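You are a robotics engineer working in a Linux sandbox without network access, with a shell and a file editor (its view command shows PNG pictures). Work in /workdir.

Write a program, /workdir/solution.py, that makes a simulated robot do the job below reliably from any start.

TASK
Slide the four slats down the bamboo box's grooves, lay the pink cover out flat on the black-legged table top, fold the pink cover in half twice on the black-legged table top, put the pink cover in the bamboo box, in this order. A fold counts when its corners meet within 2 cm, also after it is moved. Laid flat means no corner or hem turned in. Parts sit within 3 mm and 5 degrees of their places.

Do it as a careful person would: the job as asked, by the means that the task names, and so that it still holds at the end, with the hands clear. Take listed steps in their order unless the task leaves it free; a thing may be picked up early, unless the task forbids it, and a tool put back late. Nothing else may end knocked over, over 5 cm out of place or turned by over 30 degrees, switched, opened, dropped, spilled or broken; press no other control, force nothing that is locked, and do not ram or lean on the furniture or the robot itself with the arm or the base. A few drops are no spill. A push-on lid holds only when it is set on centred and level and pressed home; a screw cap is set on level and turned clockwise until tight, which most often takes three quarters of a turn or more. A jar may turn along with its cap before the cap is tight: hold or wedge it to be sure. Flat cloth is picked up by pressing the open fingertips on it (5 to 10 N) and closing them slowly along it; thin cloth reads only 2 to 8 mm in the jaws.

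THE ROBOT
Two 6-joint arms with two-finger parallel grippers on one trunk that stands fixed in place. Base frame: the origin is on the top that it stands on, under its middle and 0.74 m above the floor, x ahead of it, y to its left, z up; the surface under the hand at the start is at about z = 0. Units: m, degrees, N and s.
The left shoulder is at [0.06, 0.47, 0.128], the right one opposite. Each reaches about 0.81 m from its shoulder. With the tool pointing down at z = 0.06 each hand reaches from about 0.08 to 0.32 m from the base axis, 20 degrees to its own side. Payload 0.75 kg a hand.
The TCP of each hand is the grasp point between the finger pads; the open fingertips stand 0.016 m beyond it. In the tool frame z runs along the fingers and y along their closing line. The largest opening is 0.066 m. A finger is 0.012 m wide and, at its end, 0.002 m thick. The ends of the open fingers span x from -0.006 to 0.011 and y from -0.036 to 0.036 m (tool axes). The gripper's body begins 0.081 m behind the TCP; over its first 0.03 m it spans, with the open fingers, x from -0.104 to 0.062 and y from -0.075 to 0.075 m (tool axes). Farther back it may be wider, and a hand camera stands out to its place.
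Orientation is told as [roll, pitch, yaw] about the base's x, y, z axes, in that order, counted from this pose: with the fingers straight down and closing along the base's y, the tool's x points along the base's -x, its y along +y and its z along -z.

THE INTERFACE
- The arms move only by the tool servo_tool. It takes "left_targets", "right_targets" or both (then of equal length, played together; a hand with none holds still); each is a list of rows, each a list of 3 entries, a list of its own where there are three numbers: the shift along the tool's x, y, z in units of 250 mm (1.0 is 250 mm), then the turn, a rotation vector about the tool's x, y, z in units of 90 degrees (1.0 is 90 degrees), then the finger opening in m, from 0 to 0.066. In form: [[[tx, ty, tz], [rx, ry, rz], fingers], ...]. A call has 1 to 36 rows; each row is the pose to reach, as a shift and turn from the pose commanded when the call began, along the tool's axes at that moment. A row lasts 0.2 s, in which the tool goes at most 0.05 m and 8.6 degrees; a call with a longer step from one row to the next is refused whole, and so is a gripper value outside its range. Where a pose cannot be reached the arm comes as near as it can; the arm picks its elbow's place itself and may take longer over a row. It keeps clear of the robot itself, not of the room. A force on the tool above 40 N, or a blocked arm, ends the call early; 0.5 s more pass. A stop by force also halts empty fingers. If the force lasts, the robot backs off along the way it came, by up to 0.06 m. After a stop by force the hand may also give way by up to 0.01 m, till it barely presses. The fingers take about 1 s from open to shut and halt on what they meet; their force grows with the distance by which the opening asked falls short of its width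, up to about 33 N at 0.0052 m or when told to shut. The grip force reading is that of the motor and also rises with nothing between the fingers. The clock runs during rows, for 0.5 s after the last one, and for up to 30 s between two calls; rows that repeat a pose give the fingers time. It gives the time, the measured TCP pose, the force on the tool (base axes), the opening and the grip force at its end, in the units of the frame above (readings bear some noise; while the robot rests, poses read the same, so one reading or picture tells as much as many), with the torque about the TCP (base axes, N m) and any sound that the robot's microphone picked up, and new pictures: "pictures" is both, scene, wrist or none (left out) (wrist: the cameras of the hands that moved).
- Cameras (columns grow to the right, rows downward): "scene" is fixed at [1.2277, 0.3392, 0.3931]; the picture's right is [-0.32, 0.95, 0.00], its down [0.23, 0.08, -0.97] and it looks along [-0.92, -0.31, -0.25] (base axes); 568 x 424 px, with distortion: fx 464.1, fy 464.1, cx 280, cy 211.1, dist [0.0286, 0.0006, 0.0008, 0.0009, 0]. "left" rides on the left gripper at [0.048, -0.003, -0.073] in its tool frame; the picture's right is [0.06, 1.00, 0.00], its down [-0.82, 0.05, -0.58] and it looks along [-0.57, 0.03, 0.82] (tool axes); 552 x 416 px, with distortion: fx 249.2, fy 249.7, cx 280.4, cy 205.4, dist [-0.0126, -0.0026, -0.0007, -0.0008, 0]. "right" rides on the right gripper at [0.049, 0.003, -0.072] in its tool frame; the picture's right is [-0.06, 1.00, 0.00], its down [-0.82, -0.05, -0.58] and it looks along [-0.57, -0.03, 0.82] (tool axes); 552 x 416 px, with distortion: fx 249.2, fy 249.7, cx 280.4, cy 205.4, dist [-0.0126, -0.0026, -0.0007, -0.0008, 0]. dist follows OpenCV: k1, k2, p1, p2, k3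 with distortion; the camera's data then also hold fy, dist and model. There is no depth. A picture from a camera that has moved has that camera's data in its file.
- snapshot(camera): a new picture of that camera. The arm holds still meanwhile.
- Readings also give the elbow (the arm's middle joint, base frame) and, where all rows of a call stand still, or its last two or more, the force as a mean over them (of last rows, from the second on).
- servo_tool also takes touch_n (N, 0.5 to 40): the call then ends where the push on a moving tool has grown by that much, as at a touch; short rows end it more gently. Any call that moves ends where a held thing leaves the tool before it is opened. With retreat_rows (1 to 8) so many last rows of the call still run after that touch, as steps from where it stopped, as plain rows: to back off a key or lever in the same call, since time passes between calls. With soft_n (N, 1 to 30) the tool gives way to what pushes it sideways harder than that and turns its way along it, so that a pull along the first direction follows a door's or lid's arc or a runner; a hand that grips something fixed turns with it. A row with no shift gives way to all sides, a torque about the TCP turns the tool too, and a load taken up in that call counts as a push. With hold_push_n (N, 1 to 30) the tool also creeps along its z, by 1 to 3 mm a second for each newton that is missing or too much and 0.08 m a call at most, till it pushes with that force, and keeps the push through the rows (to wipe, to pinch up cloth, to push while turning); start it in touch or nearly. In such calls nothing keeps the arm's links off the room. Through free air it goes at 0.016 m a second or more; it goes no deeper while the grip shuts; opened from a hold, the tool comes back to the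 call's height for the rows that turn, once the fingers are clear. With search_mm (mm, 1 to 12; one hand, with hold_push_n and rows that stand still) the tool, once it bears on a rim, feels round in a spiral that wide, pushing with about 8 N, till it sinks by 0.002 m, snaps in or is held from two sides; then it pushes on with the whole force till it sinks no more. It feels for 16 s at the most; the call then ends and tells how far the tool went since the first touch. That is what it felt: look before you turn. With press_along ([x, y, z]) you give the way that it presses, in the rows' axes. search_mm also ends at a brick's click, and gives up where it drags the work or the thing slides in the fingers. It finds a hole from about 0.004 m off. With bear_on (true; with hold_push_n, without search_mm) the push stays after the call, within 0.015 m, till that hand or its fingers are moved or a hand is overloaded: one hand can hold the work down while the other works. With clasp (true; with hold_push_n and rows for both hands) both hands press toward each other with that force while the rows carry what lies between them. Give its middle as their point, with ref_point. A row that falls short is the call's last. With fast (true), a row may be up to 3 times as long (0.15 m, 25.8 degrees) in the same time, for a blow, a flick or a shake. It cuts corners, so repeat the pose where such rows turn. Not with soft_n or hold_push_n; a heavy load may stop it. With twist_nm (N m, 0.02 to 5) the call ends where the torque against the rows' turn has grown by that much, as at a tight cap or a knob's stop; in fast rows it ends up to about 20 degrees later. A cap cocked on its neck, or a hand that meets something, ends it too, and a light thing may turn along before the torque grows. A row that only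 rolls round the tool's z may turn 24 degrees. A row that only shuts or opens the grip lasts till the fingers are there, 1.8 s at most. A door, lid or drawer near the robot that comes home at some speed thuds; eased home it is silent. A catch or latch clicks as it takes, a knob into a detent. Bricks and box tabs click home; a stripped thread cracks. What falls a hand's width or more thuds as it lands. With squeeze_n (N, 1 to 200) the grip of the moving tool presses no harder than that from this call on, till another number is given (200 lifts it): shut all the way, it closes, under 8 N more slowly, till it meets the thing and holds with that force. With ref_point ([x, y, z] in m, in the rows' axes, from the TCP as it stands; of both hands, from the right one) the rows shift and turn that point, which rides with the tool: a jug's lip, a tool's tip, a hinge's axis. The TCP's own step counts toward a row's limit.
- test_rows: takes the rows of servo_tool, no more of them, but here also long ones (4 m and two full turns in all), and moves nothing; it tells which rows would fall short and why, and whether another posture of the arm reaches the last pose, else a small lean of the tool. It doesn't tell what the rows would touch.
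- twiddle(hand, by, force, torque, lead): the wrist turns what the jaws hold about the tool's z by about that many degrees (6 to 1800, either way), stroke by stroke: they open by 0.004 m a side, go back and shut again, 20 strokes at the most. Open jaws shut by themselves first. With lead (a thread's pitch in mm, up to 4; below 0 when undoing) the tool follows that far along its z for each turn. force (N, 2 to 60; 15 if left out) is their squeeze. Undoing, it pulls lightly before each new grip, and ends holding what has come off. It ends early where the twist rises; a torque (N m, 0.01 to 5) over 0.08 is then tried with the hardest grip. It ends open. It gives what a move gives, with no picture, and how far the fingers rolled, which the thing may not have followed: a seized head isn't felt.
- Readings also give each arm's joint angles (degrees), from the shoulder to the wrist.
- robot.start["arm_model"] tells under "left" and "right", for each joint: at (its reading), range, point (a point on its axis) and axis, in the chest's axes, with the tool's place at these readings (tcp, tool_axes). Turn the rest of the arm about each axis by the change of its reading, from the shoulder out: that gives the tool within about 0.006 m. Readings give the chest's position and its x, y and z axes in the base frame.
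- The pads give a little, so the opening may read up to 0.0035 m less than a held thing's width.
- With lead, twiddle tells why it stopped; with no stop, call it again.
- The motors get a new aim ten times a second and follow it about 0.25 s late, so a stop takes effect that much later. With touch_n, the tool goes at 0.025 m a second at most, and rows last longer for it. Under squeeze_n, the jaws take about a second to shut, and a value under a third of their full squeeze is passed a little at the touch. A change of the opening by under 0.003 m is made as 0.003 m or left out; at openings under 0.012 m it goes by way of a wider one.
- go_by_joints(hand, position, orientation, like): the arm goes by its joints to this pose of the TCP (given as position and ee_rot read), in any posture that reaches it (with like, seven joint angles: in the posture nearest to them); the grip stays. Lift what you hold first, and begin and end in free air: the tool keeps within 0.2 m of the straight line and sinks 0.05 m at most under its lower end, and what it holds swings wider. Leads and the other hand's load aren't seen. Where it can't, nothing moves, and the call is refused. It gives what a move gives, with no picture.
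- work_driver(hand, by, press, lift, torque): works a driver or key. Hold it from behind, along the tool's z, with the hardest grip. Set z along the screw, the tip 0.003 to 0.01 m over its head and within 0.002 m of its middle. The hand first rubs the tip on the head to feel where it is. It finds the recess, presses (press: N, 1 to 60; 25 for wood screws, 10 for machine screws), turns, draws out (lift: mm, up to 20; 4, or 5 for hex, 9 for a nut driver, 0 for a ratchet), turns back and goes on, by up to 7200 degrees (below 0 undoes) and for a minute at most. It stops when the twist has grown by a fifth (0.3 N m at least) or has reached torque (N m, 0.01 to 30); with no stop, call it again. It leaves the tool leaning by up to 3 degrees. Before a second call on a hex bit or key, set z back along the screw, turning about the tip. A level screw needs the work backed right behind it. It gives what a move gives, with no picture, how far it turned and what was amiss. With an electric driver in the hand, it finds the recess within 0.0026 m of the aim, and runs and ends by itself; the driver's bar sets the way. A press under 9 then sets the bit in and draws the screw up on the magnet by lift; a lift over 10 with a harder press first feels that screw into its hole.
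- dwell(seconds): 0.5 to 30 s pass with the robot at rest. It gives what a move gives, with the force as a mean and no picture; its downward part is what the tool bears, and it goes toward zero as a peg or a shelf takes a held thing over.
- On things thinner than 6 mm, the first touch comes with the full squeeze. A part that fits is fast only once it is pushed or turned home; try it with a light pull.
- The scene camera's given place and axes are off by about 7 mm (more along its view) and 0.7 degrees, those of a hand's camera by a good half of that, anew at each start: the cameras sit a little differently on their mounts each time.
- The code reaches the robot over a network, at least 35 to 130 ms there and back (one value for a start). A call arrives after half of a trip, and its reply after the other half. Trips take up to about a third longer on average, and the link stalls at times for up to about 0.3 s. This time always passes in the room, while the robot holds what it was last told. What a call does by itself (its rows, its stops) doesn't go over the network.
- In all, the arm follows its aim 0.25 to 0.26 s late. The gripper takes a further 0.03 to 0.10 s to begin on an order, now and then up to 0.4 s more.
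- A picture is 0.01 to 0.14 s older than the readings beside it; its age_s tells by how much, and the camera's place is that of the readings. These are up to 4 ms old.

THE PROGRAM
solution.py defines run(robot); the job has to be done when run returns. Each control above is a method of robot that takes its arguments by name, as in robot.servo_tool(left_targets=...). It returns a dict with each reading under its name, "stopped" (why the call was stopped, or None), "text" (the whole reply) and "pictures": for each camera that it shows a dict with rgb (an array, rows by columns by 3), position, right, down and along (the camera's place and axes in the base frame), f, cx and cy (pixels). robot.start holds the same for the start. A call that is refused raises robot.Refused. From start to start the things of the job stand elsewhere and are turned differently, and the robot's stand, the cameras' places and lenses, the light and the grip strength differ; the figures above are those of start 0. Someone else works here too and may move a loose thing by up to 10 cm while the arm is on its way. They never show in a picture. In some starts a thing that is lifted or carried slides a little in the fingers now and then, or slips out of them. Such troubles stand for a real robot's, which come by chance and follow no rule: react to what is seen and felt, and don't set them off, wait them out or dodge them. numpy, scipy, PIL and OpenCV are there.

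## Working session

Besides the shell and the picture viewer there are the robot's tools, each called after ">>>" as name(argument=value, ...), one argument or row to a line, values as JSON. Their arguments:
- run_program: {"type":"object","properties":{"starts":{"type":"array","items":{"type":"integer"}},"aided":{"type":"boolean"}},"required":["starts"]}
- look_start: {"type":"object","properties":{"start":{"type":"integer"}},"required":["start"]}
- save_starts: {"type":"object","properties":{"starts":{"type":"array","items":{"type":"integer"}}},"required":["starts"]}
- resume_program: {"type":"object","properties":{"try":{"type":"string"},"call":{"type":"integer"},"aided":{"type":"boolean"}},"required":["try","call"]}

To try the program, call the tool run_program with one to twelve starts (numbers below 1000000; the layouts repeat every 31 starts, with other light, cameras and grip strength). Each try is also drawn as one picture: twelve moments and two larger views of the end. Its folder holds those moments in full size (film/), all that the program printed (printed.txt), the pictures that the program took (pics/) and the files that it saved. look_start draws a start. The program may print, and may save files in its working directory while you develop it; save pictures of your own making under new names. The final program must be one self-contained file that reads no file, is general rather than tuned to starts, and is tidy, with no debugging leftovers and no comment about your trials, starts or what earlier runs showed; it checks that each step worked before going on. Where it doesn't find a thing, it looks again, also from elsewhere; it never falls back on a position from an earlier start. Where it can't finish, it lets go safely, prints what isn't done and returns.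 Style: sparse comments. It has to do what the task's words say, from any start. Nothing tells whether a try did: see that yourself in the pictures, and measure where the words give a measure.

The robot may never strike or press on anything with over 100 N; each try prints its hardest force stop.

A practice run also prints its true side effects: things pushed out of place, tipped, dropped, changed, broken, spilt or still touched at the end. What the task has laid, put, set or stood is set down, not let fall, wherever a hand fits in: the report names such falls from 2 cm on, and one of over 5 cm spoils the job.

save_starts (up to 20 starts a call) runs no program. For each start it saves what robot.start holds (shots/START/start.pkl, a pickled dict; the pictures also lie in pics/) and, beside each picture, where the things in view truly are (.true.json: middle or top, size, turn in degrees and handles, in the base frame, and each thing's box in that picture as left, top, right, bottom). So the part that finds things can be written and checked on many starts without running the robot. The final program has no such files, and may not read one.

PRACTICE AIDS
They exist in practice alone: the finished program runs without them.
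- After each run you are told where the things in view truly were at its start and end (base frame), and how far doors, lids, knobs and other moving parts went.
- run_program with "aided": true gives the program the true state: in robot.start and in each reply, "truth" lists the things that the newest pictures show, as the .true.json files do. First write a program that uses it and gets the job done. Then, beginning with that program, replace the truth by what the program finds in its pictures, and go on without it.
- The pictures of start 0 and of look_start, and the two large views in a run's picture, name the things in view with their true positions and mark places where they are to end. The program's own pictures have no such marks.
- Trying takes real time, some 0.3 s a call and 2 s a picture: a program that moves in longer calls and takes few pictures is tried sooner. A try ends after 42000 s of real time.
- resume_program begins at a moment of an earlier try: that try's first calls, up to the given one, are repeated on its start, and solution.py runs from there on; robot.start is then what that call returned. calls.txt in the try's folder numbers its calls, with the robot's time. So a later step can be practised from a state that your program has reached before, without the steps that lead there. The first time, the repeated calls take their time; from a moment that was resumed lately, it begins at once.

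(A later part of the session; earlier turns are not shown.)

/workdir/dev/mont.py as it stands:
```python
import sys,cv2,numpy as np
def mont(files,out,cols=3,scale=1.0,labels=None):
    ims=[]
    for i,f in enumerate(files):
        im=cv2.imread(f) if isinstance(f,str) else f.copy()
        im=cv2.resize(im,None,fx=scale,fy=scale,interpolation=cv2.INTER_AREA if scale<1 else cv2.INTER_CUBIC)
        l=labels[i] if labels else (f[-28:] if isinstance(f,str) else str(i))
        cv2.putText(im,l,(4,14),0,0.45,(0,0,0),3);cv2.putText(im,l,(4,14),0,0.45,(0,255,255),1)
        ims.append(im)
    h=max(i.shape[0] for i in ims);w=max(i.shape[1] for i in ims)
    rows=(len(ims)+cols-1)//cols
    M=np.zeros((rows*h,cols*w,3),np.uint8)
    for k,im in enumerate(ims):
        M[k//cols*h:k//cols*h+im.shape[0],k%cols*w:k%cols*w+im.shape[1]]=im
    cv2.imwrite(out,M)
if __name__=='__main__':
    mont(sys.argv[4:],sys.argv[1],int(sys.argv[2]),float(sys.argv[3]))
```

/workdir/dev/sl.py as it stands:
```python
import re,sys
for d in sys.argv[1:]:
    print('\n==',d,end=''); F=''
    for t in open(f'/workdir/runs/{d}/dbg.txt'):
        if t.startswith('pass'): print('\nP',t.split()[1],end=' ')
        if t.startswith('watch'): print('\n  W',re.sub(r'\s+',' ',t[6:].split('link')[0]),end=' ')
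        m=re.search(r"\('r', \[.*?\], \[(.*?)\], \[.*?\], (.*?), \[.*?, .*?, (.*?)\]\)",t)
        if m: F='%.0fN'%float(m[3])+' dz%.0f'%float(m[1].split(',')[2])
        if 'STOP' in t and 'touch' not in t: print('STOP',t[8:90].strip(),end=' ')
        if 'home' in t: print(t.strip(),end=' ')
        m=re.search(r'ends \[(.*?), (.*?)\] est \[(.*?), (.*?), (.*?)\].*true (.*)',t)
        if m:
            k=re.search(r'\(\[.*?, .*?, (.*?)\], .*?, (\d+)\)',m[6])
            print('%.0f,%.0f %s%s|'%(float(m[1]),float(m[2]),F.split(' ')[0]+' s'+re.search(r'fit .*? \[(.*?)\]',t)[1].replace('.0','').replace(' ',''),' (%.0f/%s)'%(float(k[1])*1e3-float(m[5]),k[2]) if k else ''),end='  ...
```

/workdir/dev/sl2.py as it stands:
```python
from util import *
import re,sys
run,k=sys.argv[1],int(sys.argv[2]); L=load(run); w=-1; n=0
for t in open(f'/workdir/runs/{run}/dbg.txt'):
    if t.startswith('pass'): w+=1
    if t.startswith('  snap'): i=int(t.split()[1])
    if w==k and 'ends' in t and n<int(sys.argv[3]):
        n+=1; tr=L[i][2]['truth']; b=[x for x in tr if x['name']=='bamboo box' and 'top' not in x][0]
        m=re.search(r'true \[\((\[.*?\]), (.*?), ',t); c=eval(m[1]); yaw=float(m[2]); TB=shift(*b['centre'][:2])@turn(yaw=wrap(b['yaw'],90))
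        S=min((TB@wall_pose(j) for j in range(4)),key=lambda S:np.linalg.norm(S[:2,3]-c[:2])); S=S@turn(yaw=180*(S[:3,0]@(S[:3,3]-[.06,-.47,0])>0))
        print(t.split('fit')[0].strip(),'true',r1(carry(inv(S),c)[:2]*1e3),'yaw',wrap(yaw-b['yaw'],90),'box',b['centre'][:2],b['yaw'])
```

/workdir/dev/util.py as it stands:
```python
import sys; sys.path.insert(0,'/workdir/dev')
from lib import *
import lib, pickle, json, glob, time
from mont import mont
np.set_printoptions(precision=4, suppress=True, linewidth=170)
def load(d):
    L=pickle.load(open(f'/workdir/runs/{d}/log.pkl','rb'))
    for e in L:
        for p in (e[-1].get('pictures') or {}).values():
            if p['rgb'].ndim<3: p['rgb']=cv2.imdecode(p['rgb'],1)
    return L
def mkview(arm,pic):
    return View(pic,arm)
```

```bash
cd /workdir; grep -A14 '^rack ' runs/014_start7/dbg.txt | cut -c1-170 | tail -12; python3 dev/sl.py 014_start12 014_start4 | sed 's/ (-\?[0-9]\/[0-9])//g' | cut -c1-600; cd dev; python3 sl2.py 014_start12 1 12 | cut -c1-130
```

```text
search rack 0.39 0.47 [-3.7, 14.7, -0.5]
sight left rack 0.39 762 0.39 [-0.6, 9.9, -4.0] [1.18 0.14 0.82]
  move 77.6 5 None ('l', [420.5, 192.3, 89.1], [0.1, 0.5, 2.9], [0.0, -0.0, -0.1], 0.03, [-5.8, 4.3, -0.8])
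  move 79.4 3 stopped in row 2 (left hand): the force on the tool changed by as much as was asked; the commanded pose now lies on the row's line, as far along as the tool
  STOP ["stopped in row 2 (left hand): the force on the tool changed by as much as was asked; the commanded pose now lies on the row's line, as far along as the tool got"
  move 80.2 1 None ('l', [419.6, 192.9, 81.5], [-1.2, 1.1, 1.5], [-0.2, 0.4, -0.0], 0.03, [-5.0, 3.1, -0.5])
  move 81.1 2 None ('l', [419.0, 192.8, 109.0], [-1.3, 0.9, -7.2], [-0.9, 1.4, -0.1], 0.03, [-1.0, -0.4, -2.1])
  move 83.1 7 None ('l', [313.2, 268.5, 182.7], [0.1, -0.5, -1.2], [-0.3, 0.6, 0.2], 0.0659, [3.8, -2.6, 1.3])
  snap 48 left
search rack 0.37 0.47 [-4.2, 15.1, -1.2]
sight left rack 0.37 746 0.37 [-1.8, 10.6, -3.2] [ 1.04 -0.4   1.15]
  move 87.9 5 None ('l', [417.4, 193.7, 89.6], [-1.8, 0.4, 1.5], [-0.1, -0.2, 0.4], 0.03, [-4.3, 3.3, -1.4])

== 014_start12
P 0.87 16,15 1N s-0,0.5| 6,16 0N s-0,0.5| -2,3 6N s-0,-1| -6,2 -0N s-1,-2| -4,-1 0N s-1,-1.5| -6,-3 1N s-1,-1| -7,-8 1N s-1,-1.5| -22,-22 1N s-1,-1.5| STOP "stopped in row 18 (right hand): the force on the tool changed by as much as was a -53,-53 5N s-2,-1.5| home [-0.9, -1.5] 0.92 75 
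P 0.74 19,13 2N s1,-0.5| 3,18 -0N s-0,0.5| -4,8 1N s-0,1| -1,1 1N s1,1.5| -4,2 2N s1,0.5| -10,-2 -0N s1,2| -5,-9 -0N s-0,1| 21,19 0N s1,-0.5| 6,18 -0N s1,0| -4,9 -0N s-0,0.5| -4,-1 1N s-0,1| -4,-5 1N s-0,0.5| 1,-13 1N s1,-3| -4,-5 0N s1,-3| -7,-8 0N s1,-3.5| -23,-22 -1N s-0,-3| STOP "stopped in row 18 (right hand): the force on the tool changed by as much as was a -48,-47 0N s2,-2.5| home [1.0, 1.2] 0.69 146 
P 0.93 12,16 1N s-1,1.5| 9,15 0N s-0,0| -0,2 0N s-0,-2| -2,3 -0N s-1,-3| -5,6 0N s-0,-3| -8,-2 1N s-0,-2| -10,-6 -0N s-1,-0.5| 19,22 -0N s-1,1| 9,17 0N s-0,0.5| -7,3 0N s-0,0.5| -5,-5 -0N s-0,0.5| -8,-9 0N s-0,0| -21,-21 1N s-0,0| STOP "right hand out of reach, approached as far as the arm can: row 17 (row 17: the ar -49,-50 5N s-1,0| home [1.9, 0.2] 0.89 149 
P 0.91 20,18 1N s2,0| 6,17 1N s1,0| 0,6 0N s1,-1.5| 0,4 -1N s1,-3.5| -5,4 -0N s1,-4| -5,-2 1N s1,-3| -7,-5 0N s1,-2.5| 18,17 -0N s1,-0.5| 10,19 0N s1,-0.5| -10,5 -0N s1,0.5| -14,-1 1N s1,4| -6,-5 -0N s2,4.5| -10,-10 -0N s2,5| -22,-22 1N s1,4.5| STOP "stopped in row 18 (right hand): the force on the tool changed by as much as was a -50,-51 4N s1,4.5| home [-0.5, -0.5] 0.99 152 
== 014_start4
P 0.9 17,15 1N s-1,0| 6,18 -0N s-1,0| -4,3 -0N s-2,-1| -6,1 0N s-1,1| -4,-3 -1N s-2,1| -8,-6 -0N s-1,1.5| -20,-22 1N s-2,1| STOP "stopped in row 18 (right hand): the force on the tool changed by as much as was a -48,-49 2N s-1,1| home [0.9, 0.8] 0.83 150 
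P 0.91 21,24 2N s2,0.5| 4,16 -2N s2,1| -2,4 8N s2,0| -1,4 6N s2,-1.5| -8,5 1N s2,-1| -11,-1 0N s2,1.5| -5,-6 0N s2,1| 19,22 -3N s2,0.5| 5,17 -2N s2,1| 1,5 -1N s1,-0.5| 1,4 2N s2,-2.5| -4,5 -0N s2,-3| -5,-3 1N s2,-2.5| -9,-6 0N s2,-1.5| -9,-12 -0N s1,-2| -19,-21 -1N s1,-2.5| STOP "stopped in row 18 (right hand): the force on the tool changed by as much as was a -49,-47 2N s2,-2| home [0.3, 2.2] 0.61 147 
P 0.9 14,17 1N s1,1| 9,16 -0N s2,0| -12,3 0N s-0,1.5| -7,-0 0N s1,3| -7,-5 -0N s-0,3.5| -8,-10 0N s1,3.5| -27,-22 3N s-1,4.5| STOP "stopped in row 17 (right hand): the force on the tool changed by as much as was a -53,-54 -0N s5,1.5| home [1.9, 1.9] 0.83 151 
P 0.93 17,19 2N s3,0.5| 4,15 -0N s3,0.5| 0,8 -1N s3,-0.5| -4,7 0N s2,-0.5| -3,-2 -1N s3,-0.5| -7,-6 1N s2,-0.5| -19,-20 2N s2,-0.5| STOP "stopped in row 17 (right hand): the force on the tool changed by as much as was a -51,-53 4N s1,-0.5| home [-0.5, -0.5] 0.99 150 
ends [18.9, 13.0] est [5.2, -3.9, 101.9] [-0.9, -1.4, -0.7] true [6.0, -3.0] yaw -1.0 box [0.303, -0.401] -90.0
ends [2.6, 17.5] est [-2.4, -0.9, 96.0] [-0.2, 3.6, 0.2] true [-2.0, 0.0] yaw 0.0 box [0.303, -0.401] -90.0
ends [-4.5, 8.3] est [-3.7, 0.8, 87.9] [0.3, 3.1, -0.0] true [-3.0, 2.0] yaw -1.0 box [0.303, -0.401] -90.0
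ends [-1.3, 1.0] est [1.8, 0.6, 85.9] [0.2, 0.5, -0.1] true [3.0, 1.0] yaw 0.0 box [0.304, -0.401] -90.0
ends [-4.1, 2.2] est [-1.4, -0.6, 85.0] [0.3, 1.5, -0.0] true [0.0, 1.0] yaw -1.0 box [0.304, -0.401] -90.0
ends [-9.6, -2.3] est [0.9, -0.1, 80.0] [-0.6, 1.8, 0.2] true [-0.2, 0.0] yaw 0.0 box [0.305, -0.403] -91.0
ends [-4.7, -9.2] est [0.7, -0.3, 79.1] [-0.0, -1.1, 0.3] true [0.8, 1.0] yaw 0.0 box [0.304, -0.406] -91.0
ends [20.7, 19.1] est [-0.5, 0.3, 105.9] [-0.6, -0.4, 0.3] true [-0.2, 1.0] yaw 0.0 box [0.304, -0.407] -91.0
ends [6.2, 17.6] est [-1.0, 0.9, 97.9] [0.3, 2.8, 0.1] true [-2.2, 2.0] yaw 0.0 box [0.304, -0.407] -91.0
ends [-4.4, 9.1] est [-2.0, -0.7, 88.3] [0.6, 3.3, -0.1] true [-3.2, 1.0] yaw 0.0 box [0.304, -0.407] -91.0
ends [-3.5, -0.6] est [2.0, -0.8, 83.9] [0.1, 0.7, -0.1] true [0.8, 1.0] yaw 0.0 box [0.304, -0.407] -91.0
ends [-4.3, -5.3] est [1.4, -0.6, 81.2] [0.3, -0.2, 0.2] true [0.8, 1.0] yaw 0.0 box [0.304, -0.407] -91.0
```

```bash
cd /workdir && grep -E '^find|^learn|^chi|^left|^right|^rack|^box' runs/014_start7/dbg.txt | cut -c1-150; python3 dev/mont.py /tmp/m.png 3 1 $(ls runs/014_start7/d_*rack.png | sed -n '1p;2p;4p;7p;10p;11p')
```

```text
find {'box': (np.float64(0.32), 744, 1512), 'rack': (np.float64(0.5), 905, 1532)}
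find {'box': (np.float64(0.88), 755, 1512), 'rack': (np.float64(0.5), 874, 1532)}
find {'rack': (np.float64(0.63), 825, 1532)}
learn right box 0.82 557 [-3.9, -2.1, 1.2] [-0.72  0.04  0.17]
learn left rack 0.54 837 [-3.3, -13.8, -4.0] [-1.84  0.19  0.8 ]
learn right box 0.83 570 [-0.0, 0.0, 1.2] [0.36 0.02 0.13]
learn left rack 0.51 856 [11.5, -14.1, 3.3] [-4.08  1.27  1.14]
learn right box 0.85 541 [-1.1, -0.5, -0.0] [ 0.29 -0.27  0.02]
learn left rack 0.56 741 [11.7, -7.4, 10.4] [-1.89 -0.33  1.33]
learn right box 0.8 413 [2.0, -0.6, 0.4] [-0.06 -0.36  0.12]
learn left rack 0.43 737 [8.4, 7.1, -4.8] [-1.57  2.28  2.17]
learn right box 0.83 514 [0.1, -0.7, 0.3] [-0.12  0.05 -0.13]
learn right box 0.89 561 [0.4, -0.2, 0.0] [-0.02 -0.09 -0.13]
learn left rack 0.55 786 [-8.8, -0.8, -4.6] [0.57 1.51 0.91]
learn right box 0.83 478 [-0.5, 0.2, 0.4] [ 0.05  0.06 -0.04]
learn left rack 0.34 954 [2.0, 10.2, -6.6] [2.85 3.36 0.39]
learn left box 0.26 814 [2.6, 15.2, 5.7] [ 0.78  0.04 -0.65]
learn left box 0.36 587 [36.4, 18.4, 22.2] [0.02 1.09 0.69]
learn left box 0.26 964 [8.1, 21.6, 9.7] [-1.51 -0.9  -2.  ]
learn right rack 0.75 960 [39.5, -6.6, -23.6] [-0.58 -0.6  -0.75]
learn right rack 0.78 901 [3.0, 0.7, 1.5] [ 0.16 -0.45 -0.25]
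learn right rack 0.85 777 [-0.9, -1.4, 0.4] [-0.22  0.08 -0.08]
chi [1, 1, 1, 0, 1, 6, 1, 2, 1, 3, 7, 2]
left [2.0, -0.6, -0.3, -1.3, -2.1, 5.1] [0.8, 9.8, -0.1] [-0.25 -0.04  0.08] [6.3, 0.5, 0.1] [-0.05 -0.13  0.01]
right [-1.0, -0.5, 0.5, -1.2, 0.1, 4.0] [-0.8, -9.9, 1.1] [ 0.01  0.38 -0.04] [-1.5, -1.8, 1.4] [-0.39 -0.01  0.11]
box [303.8, -417.8] -1.64
rack [334.5, 266.6] -6.4
```

View /tmp/m.png

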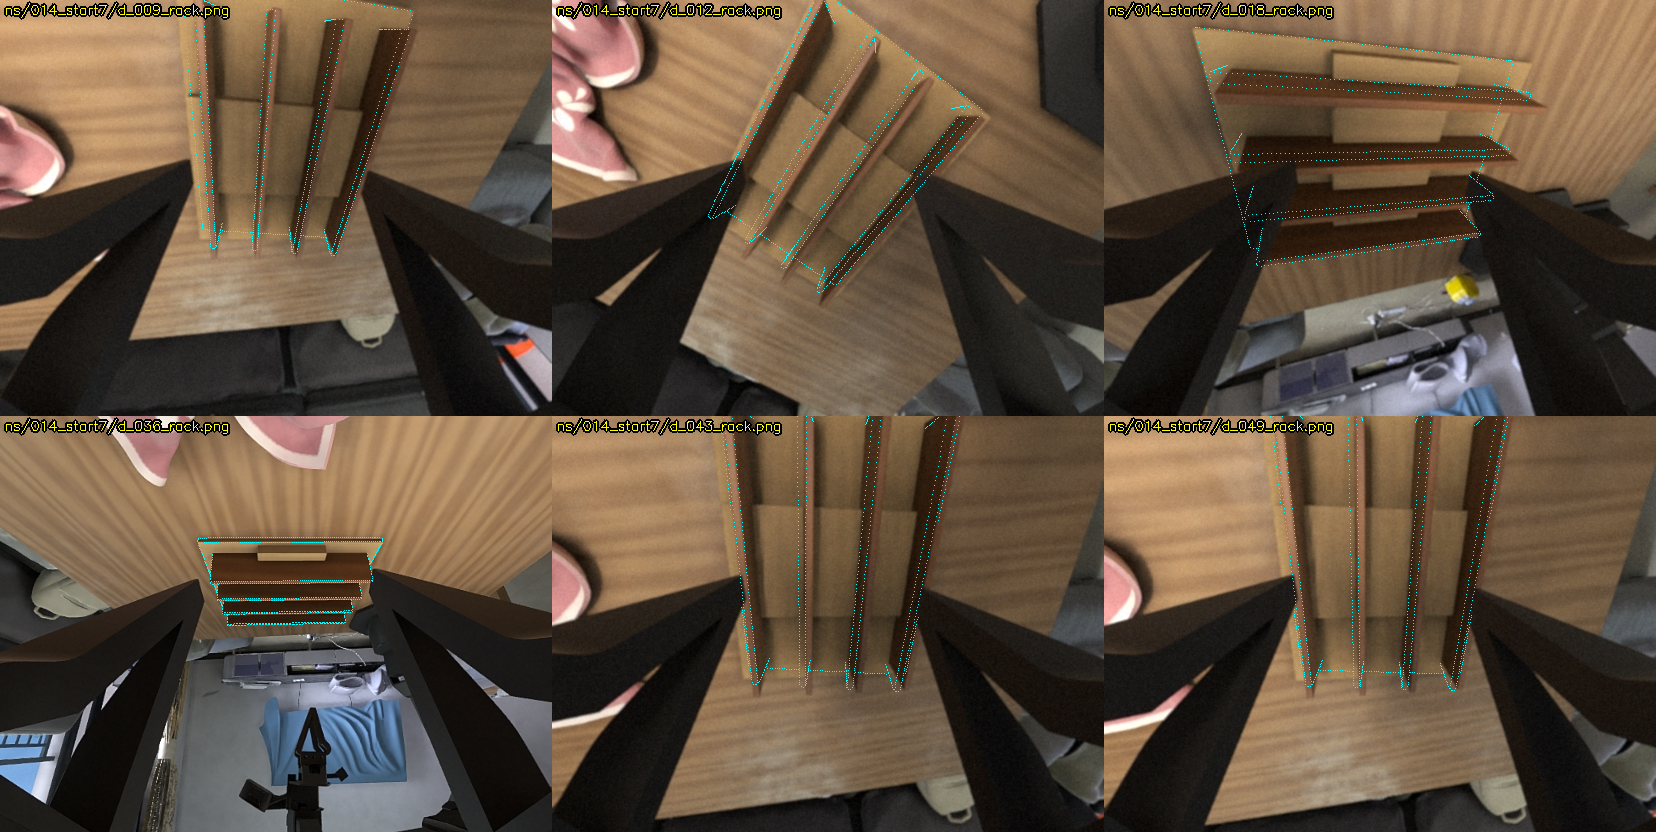

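```bash
cd /workdir && ls && wc -l src/*.py && cat src/10_geom.py src/20_robot.py
```

```text
__pycache__
dev
pics
runs
shots
solution.py
src
start0
   99 src/10_geom.py
  192 src/20_robot.py
  313 src/30_vision.py
   96 src/35_survey.py
  226 src/40_slats.py
    5 src/90_main.py
  931 total
"""Builds the bamboo box from its four slats, then spreads, folds and stows the pink cover."""
import itertools
import math

import cv2
import numpy as np

OPEN = 0.066
TIP = 0.016
DOWN = np.diag([-1.0, 1.0, -1.0])
UP = np.array([0.0, 0.0, 1.0])


class Failed(Exception):
    pass


# ---------------------------------------------------------------- geometry

def rot(v):
    return cv2.Rodrigues(np.asarray(v, float))[0]


def rotvec(R):
    w = np.array([R[2, 1] - R[1, 2], R[0, 2] - R[2, 0], R[1, 0] - R[0, 1]]) / 2
    sin, cos = np.linalg.norm(w), (np.trace(R) - 1) / 2
    if sin > 1e-6:
        return w * math.atan2(sin, cos) / sin
    return w if cos > 0 else cv2.Rodrigues(np.ascontiguousarray(R))[0].ravel()


def pose(p=(0, 0, 0), R=None):
    T = np.eye(4)
    T[:3, 3] = p
    if R is not None:
        T[:3, :3] = R
    return T


def shift(x=0.0, y=0.0, z=0.0):
    return pose((x, y, z))


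def turn(roll=0.0, pitch=0.0, yaw=0.0):
    r, p, y = np.radians([roll, pitch, yaw])
    return pose(R=rot([0, 0, y]) @ rot([0, p, 0]) @ rot([r, 0, 0]))


def tool(p, yaw=0.0, pitch=0.0, roll=0.0):
    return pose(p, turn(roll, pitch, yaw)[:3, :3] @ DOWN)


def inv(T):
    return pose(-T[:3, :3].T @ T[:3, 3], T[:3, :3].T)


def nudge(v):
    return pose(v[:3], rot(v[3:]))


def gap(A, B):
    """The shift and turn from pose A to pose B, in A's axes."""
    D = inv(A) @ B
    return np.r_[D[:3, 3], rotvec(D[:3, :3])]


def carry(T, points):
    return np.asarray(points, float) @ T[:3, :3].T + T[:3, 3]


def skew(v):
    return np.array([[0, -v[2], v[1]], [v[2], 0, -v[0]], [-v[1], v[0], 0]])


def adjoint(T):
    R = T[:3, :3]
    return np.block([[R, skew(T[:3, 3]) @ R], [np.zeros((3, 3)), R]])


def spread(mm, degrees):
    return np.diag(np.r_[np.ones(3) * mm / 1000, np.radians(np.ones(3) * degrees)] ** 2)


def unit(v):
    return np.asarray(v, float) / (np.linalg.norm(v) + 1e-12)


def heading(v):
    return math.degrees(math.atan2(v[1], v[0]))


def wrap(degrees, period=360.0):
    return (degrees + period / 2) % period - period / 2


def on_table(T):
    return shift(T[0, 3], T[1, 3]) @ turn(yaw=heading(T[:3, 0]))


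# ---------------------------------------------------------------- arms

class Arm:
    """Kinematics of one arm, with its calibration and an estimate of the pose last commanded."""
    UPPER, FORE, HAND = np.array([0.06, 0.0, 0.3]), 0.3, 0.2
    LOW = np.radians([-172, -100, 20, -170, 8, -171])
    HIGH = np.radians([172, 68, 168, 170, 122, 171])

    def __init__(self, name, start):
        self.name = name
        self.shoulder = np.add(start['arm_model'][name]['point'][1], start['chest position'])
        self.side = math.copysign(1, self.shoulder[1])
        self.offsets, self.base, self.mount = np.zeros((3, 6))
        self.lean = np.zeros(6)
        self.update(start)
        self.opening = min(OPEN, self.width + 0.001)
        self.aim = self.command(self.q, self.lean)
        self.goal = self.pose
        self.lens = inv(self.read) @ camera_pose(start['pictures'][name])

    def update(self, reply):
        self.read = pose(reply[self.name + '_position'], turn(*reply[self.name + '_ee_rot'])[:3, :3] @ DOWN)
        self.q = self.solve(self.read)
        self.width = reply[self.name + '_gripper_width']
        self.force = np.array(reply[self.name + '_wrist_force'])

    def chain(self, q):
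        R1 = rot([0, 0, q[0]])
        R2 = R1 @ rot([0, q[1], 0])
        R3 = R1 @ rot([0, q[1] + q[2], 0])
        R4 = R3 @ rot([0, 0, q[3]])
        R5 = R4 @ rot([0, q[4], 0])
        elbow = self.shoulder + R2 @ self.UPPER
        wrist = elbow + self.FORE * R3[:, 2]
        T = pose(wrist + self.HAND * R5[:, 2], R5 @ rot([0, 0, q[5]]))
        axes = np.array([UP, R1[:, 1], R1[:, 1], R3[:, 2], R4[:, 1], R5[:, 2]])
        points = np.array([self.shoulder, self.shoulder, elbow, wrist, wrist, wrist])
        return T, np.vstack([np.cross(axes, T[:3, 3] - points).T, axes.T])

    def solve(self, T):
        w = T[:3, 3] - self.HAND * T[:3, 2] - self.shoulder
        a, b, d = np.linalg.norm(self.UPPER), self.FORE, np.linalg.norm(w)
        swing, line = math.atan2(w[1], w[0]), math.atan2(math.hypot(w[0], w[1]), w[2])
        upper = line - math.acos(np.clip((a * a + d * d - b * b) / (2 * a * d), -1, 1))
        fore = line + math.acos(np.clip((b * b + d * d - a * a) / (2 * b * d), -1, 1))
        lift = upper - math.atan2(self.UPPER[0], self.UPPER[2])
        W = (rot([0, 0, swing]) @ rot([0, fore, 0])).T @ T[:3, :3]
        return np.array([swing, lift, fore - lift, math.atan2(W[1, 2], W[0, 2]),
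                         math.acos(np.clip(W[2, 2], -1, 1)), math.atan2(W[2, 1], -W[2, 0])])

    @property
    def stand(self):
        return pose(self.shoulder) @ nudge(self.base) @ pose(-self.shoulder)

    def true_pose(self, q):
        return self.stand @ self.chain(q + self.offsets)[0]

    def joints_for(self, T):
        return self.solve(inv(self.stand) @ T) - self.offsets

    @property
    def pose(self):
        return self.true_pose(self.q)

    def margin(self, T):
        """Degrees that the nearest joint has left at this pose."""
        q = self.joints_for(T)
        return math.degrees(min((q - self.LOW).min(), (self.HIGH - q).min()))

    def command(self, q, lean):
        """The pose to command so that the soft, sticky joints come to rest at q."""
        reach = -self.chain(q)[1][2, 1]
        sag, play = [0, -3.0 * reach, 0, 0, 0, 0], np.array([0.17, 0.45 + 1.1 * abs(reach), 0.5, 0.2, 0.26, 0.23])
        return self.chain(q + np.radians(sag + play * lean))[0]

    def between(self, A, B):
        """Poses from A to B as a function of 0..1, rolling the way that the last joint allows."""
        axis = np.cross(A[:3, 2], B[:3, 2])
        swing = unit(axis) * math.atan2(np.linalg.norm(axis), A[:3, 2] @ B[:3, 2])
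        rest = (rot(swing) @ A[:3, :3]).T @ B[:3, :3]
        roll = math.atan2(rest[1, 0], rest[0, 0])

        def at(s, roll):
            return pose(A[:3, 3] + s * (B[:3, 3] - A[:3, 3]), rot(s * swing) @ A[:3, :3] @ rot([0, 0, s * roll]))

        last = [self.joints_for(at(s, roll))[5] for s in np.linspace(0, 1, 9)]
        if np.abs(np.diff(last)).max() > math.pi:
            roll -= 2 * math.pi * round((np.unwrap(last)[-1] - last[-1]) / (2 * math.pi))
        return (lambda s: at(s, roll)), math.degrees(math.hypot(np.linalg.norm(swing), roll))


class Rig:
    """Moves both arms along paths given as true poses, and takes pictures."""

    def __init__(self, robot):
        self.robot = robot
        self.left, self.right = Arm('left', robot.start), Arm('right', robot.start)
        self.arms = [self.left, self.right]
        self.stopped = None

    def other(self, arm):
        return self.right if arm is self.left else self.left

    def move(self, paths, grip=None, step=0.035, spin=7.0, hold=0, trust=0.5, slack=1.0, **options):
        """paths: arm -> pose or poses. trust: how far the readings correct the aim. slack: share of friction made up."""
        paths = {a: (p if isinstance(p, list) else [p]) for a, p in paths.items()}
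        tracks = {a: [] for a in paths}
        for i in range(max(map(len, paths.values()))):
            legs, count = {}, 1
            for a, path in paths.items():
                A, B = (tracks[a][-1] if i else a.goal), path[min(i, len(path) - 1)]
                legs[a], angle = a.between(A, B)
                count = max(count, math.ceil(np.linalg.norm(B[:3, 3] - A[:3, 3]) / step), math.ceil(angle / spin))
            for a in paths:
                tracks[a] += [legs[a](k / count) for k in range(1, count + 1)]
        plans = {}
        for a, track in tracks.items():
            q, lean, plans[a] = a.q, a.lean, []
            openings = grip.get(a) if isinstance(grip, dict) else grip
            openings = np.atleast_1d(a.opening if openings is None else openings)
            for k in range(max(len(track) + hold, len(openings))):
                T = track[min(k, len(track) - 1)]
                new = a.joints_for(T)
                lean = np.clip(lean + (new - q) / np.radians(0.06), -1, 1)
                q = new
                plans[a].append((a.command(q, slack * lean), openings[min(k, len(openings) - 1)], lean, T))
        return self.play(plans, trust, options)

    def play(self, plans, trust, options):
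        rows = {a: [] for a in plans}
        for k in range(max(map(len, plans.values()))):
            now = {a: plan[min(k, len(plan) - 1)] for a, plan in plans.items()}
            before = {a: rows[a][-1][0] if k else a.aim for a in plans}
            steps = {a: gap(before[a], now[a][0]) for a in plans}
            count = max(math.ceil(max(np.linalg.norm(v[:3]) / 0.049, np.linalg.norm(v[3:]) / 0.147, 1))
                        for v in steps.values())
            for a in plans:
                rows[a] += [(before[a] @ nudge(steps[a] * j / count), *now[a][1:]) for j in range(1, count + 1)]
        total = len(next(iter(rows.values())))
        size = 1
        first = 0
        while first < total:
            size = min(36, total - first)
            for a in plans:
                turned = np.cumsum([np.linalg.norm(gap(p[0], r[0])[3:]) for p, r in
                                    zip([(a.aim,)] + rows[a][first:], rows[a][first:first + size])])
                size = min(size, int((turned < 2.8).sum()))
            targets = {}
            for a in plans:
                moves = [(gap(a.aim, r[0]), r[1]) for r in rows[a][first:first + size]]
                targets[a.name + '_targets'] = [[(v[:3] / 0.25).tolist(), (v[3:] / (math.pi / 2)).tolist(),
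                                                 float(np.clip(g, 0, OPEN))] for v, g in moves]
            reply = self.robot.servo_tool(**targets, **options)
            first += size
            self.stopped = reply['stopped'] or ('out of reach' if 'out of reach' in reply['text'] else None)
            for a in self.arms:
                a.update(reply)
            for a in plans:
                a.aim, a.opening, a.lean, a.goal = rows[a][first - 1]
                if self.stopped or 'hold_push_n' in options:
                    a.lean, a.goal = np.zeros(6), a.pose
                    a.aim = a.command(a.q, a.lean)
                elif first == total:
                    a.aim = a.aim @ nudge(trust * gap(a.aim, a.command(a.q, a.lean)))
            log('  move', reply['time'], size, self.stopped, *[(a.name[0], r1(a.pose[:3, 3] * 1e3), r1((a.pose - a.goal)[:3, 3] * 1e3), r1(np.degrees(gap(a.goal, a.pose)[3:])), a.width, r1(a.force)) for a in plans])  #D
            if self.stopped:
                log('  STOP', [l for l in reply['text'].split('\n') if not l.startswith(('left_', 'right_', 'time', 'chest')) and 'allow a turn' not in l])  #D
                return False
        return True

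    def settle(self, goals, within=0.001, lever=0.1, tries=6):
        """Corrects in free air till each hand is this close to its goal."""
        for _ in range(tries):
            errors = {a: gap(T, a.pose) for a, T in goals.items()}
            far = {a: goals[a] for a, e in errors.items()
                   if max(np.linalg.norm(e[:3]), lever * np.linalg.norm(e[3:])) > within}
            if not far:
                return True
            for a in far:
                a.aim = a.command(a.q, 0.6 * a.lean)
            if not self.move(far, hold=1, trust=1.0, slack=0.6):
                return False
        return False

    def grip(self, openings, **options):
        plans = {a: [(a.aim, g, a.lean, a.goal) for g in np.atleast_1d(gs)] for a, gs in openings.items()}
        return self.play(plans, 0.0, options)

    def look(self, arm):
        return View(self.robot.snapshot(camera=arm.name)['pictures'][arm.name], arm)
```

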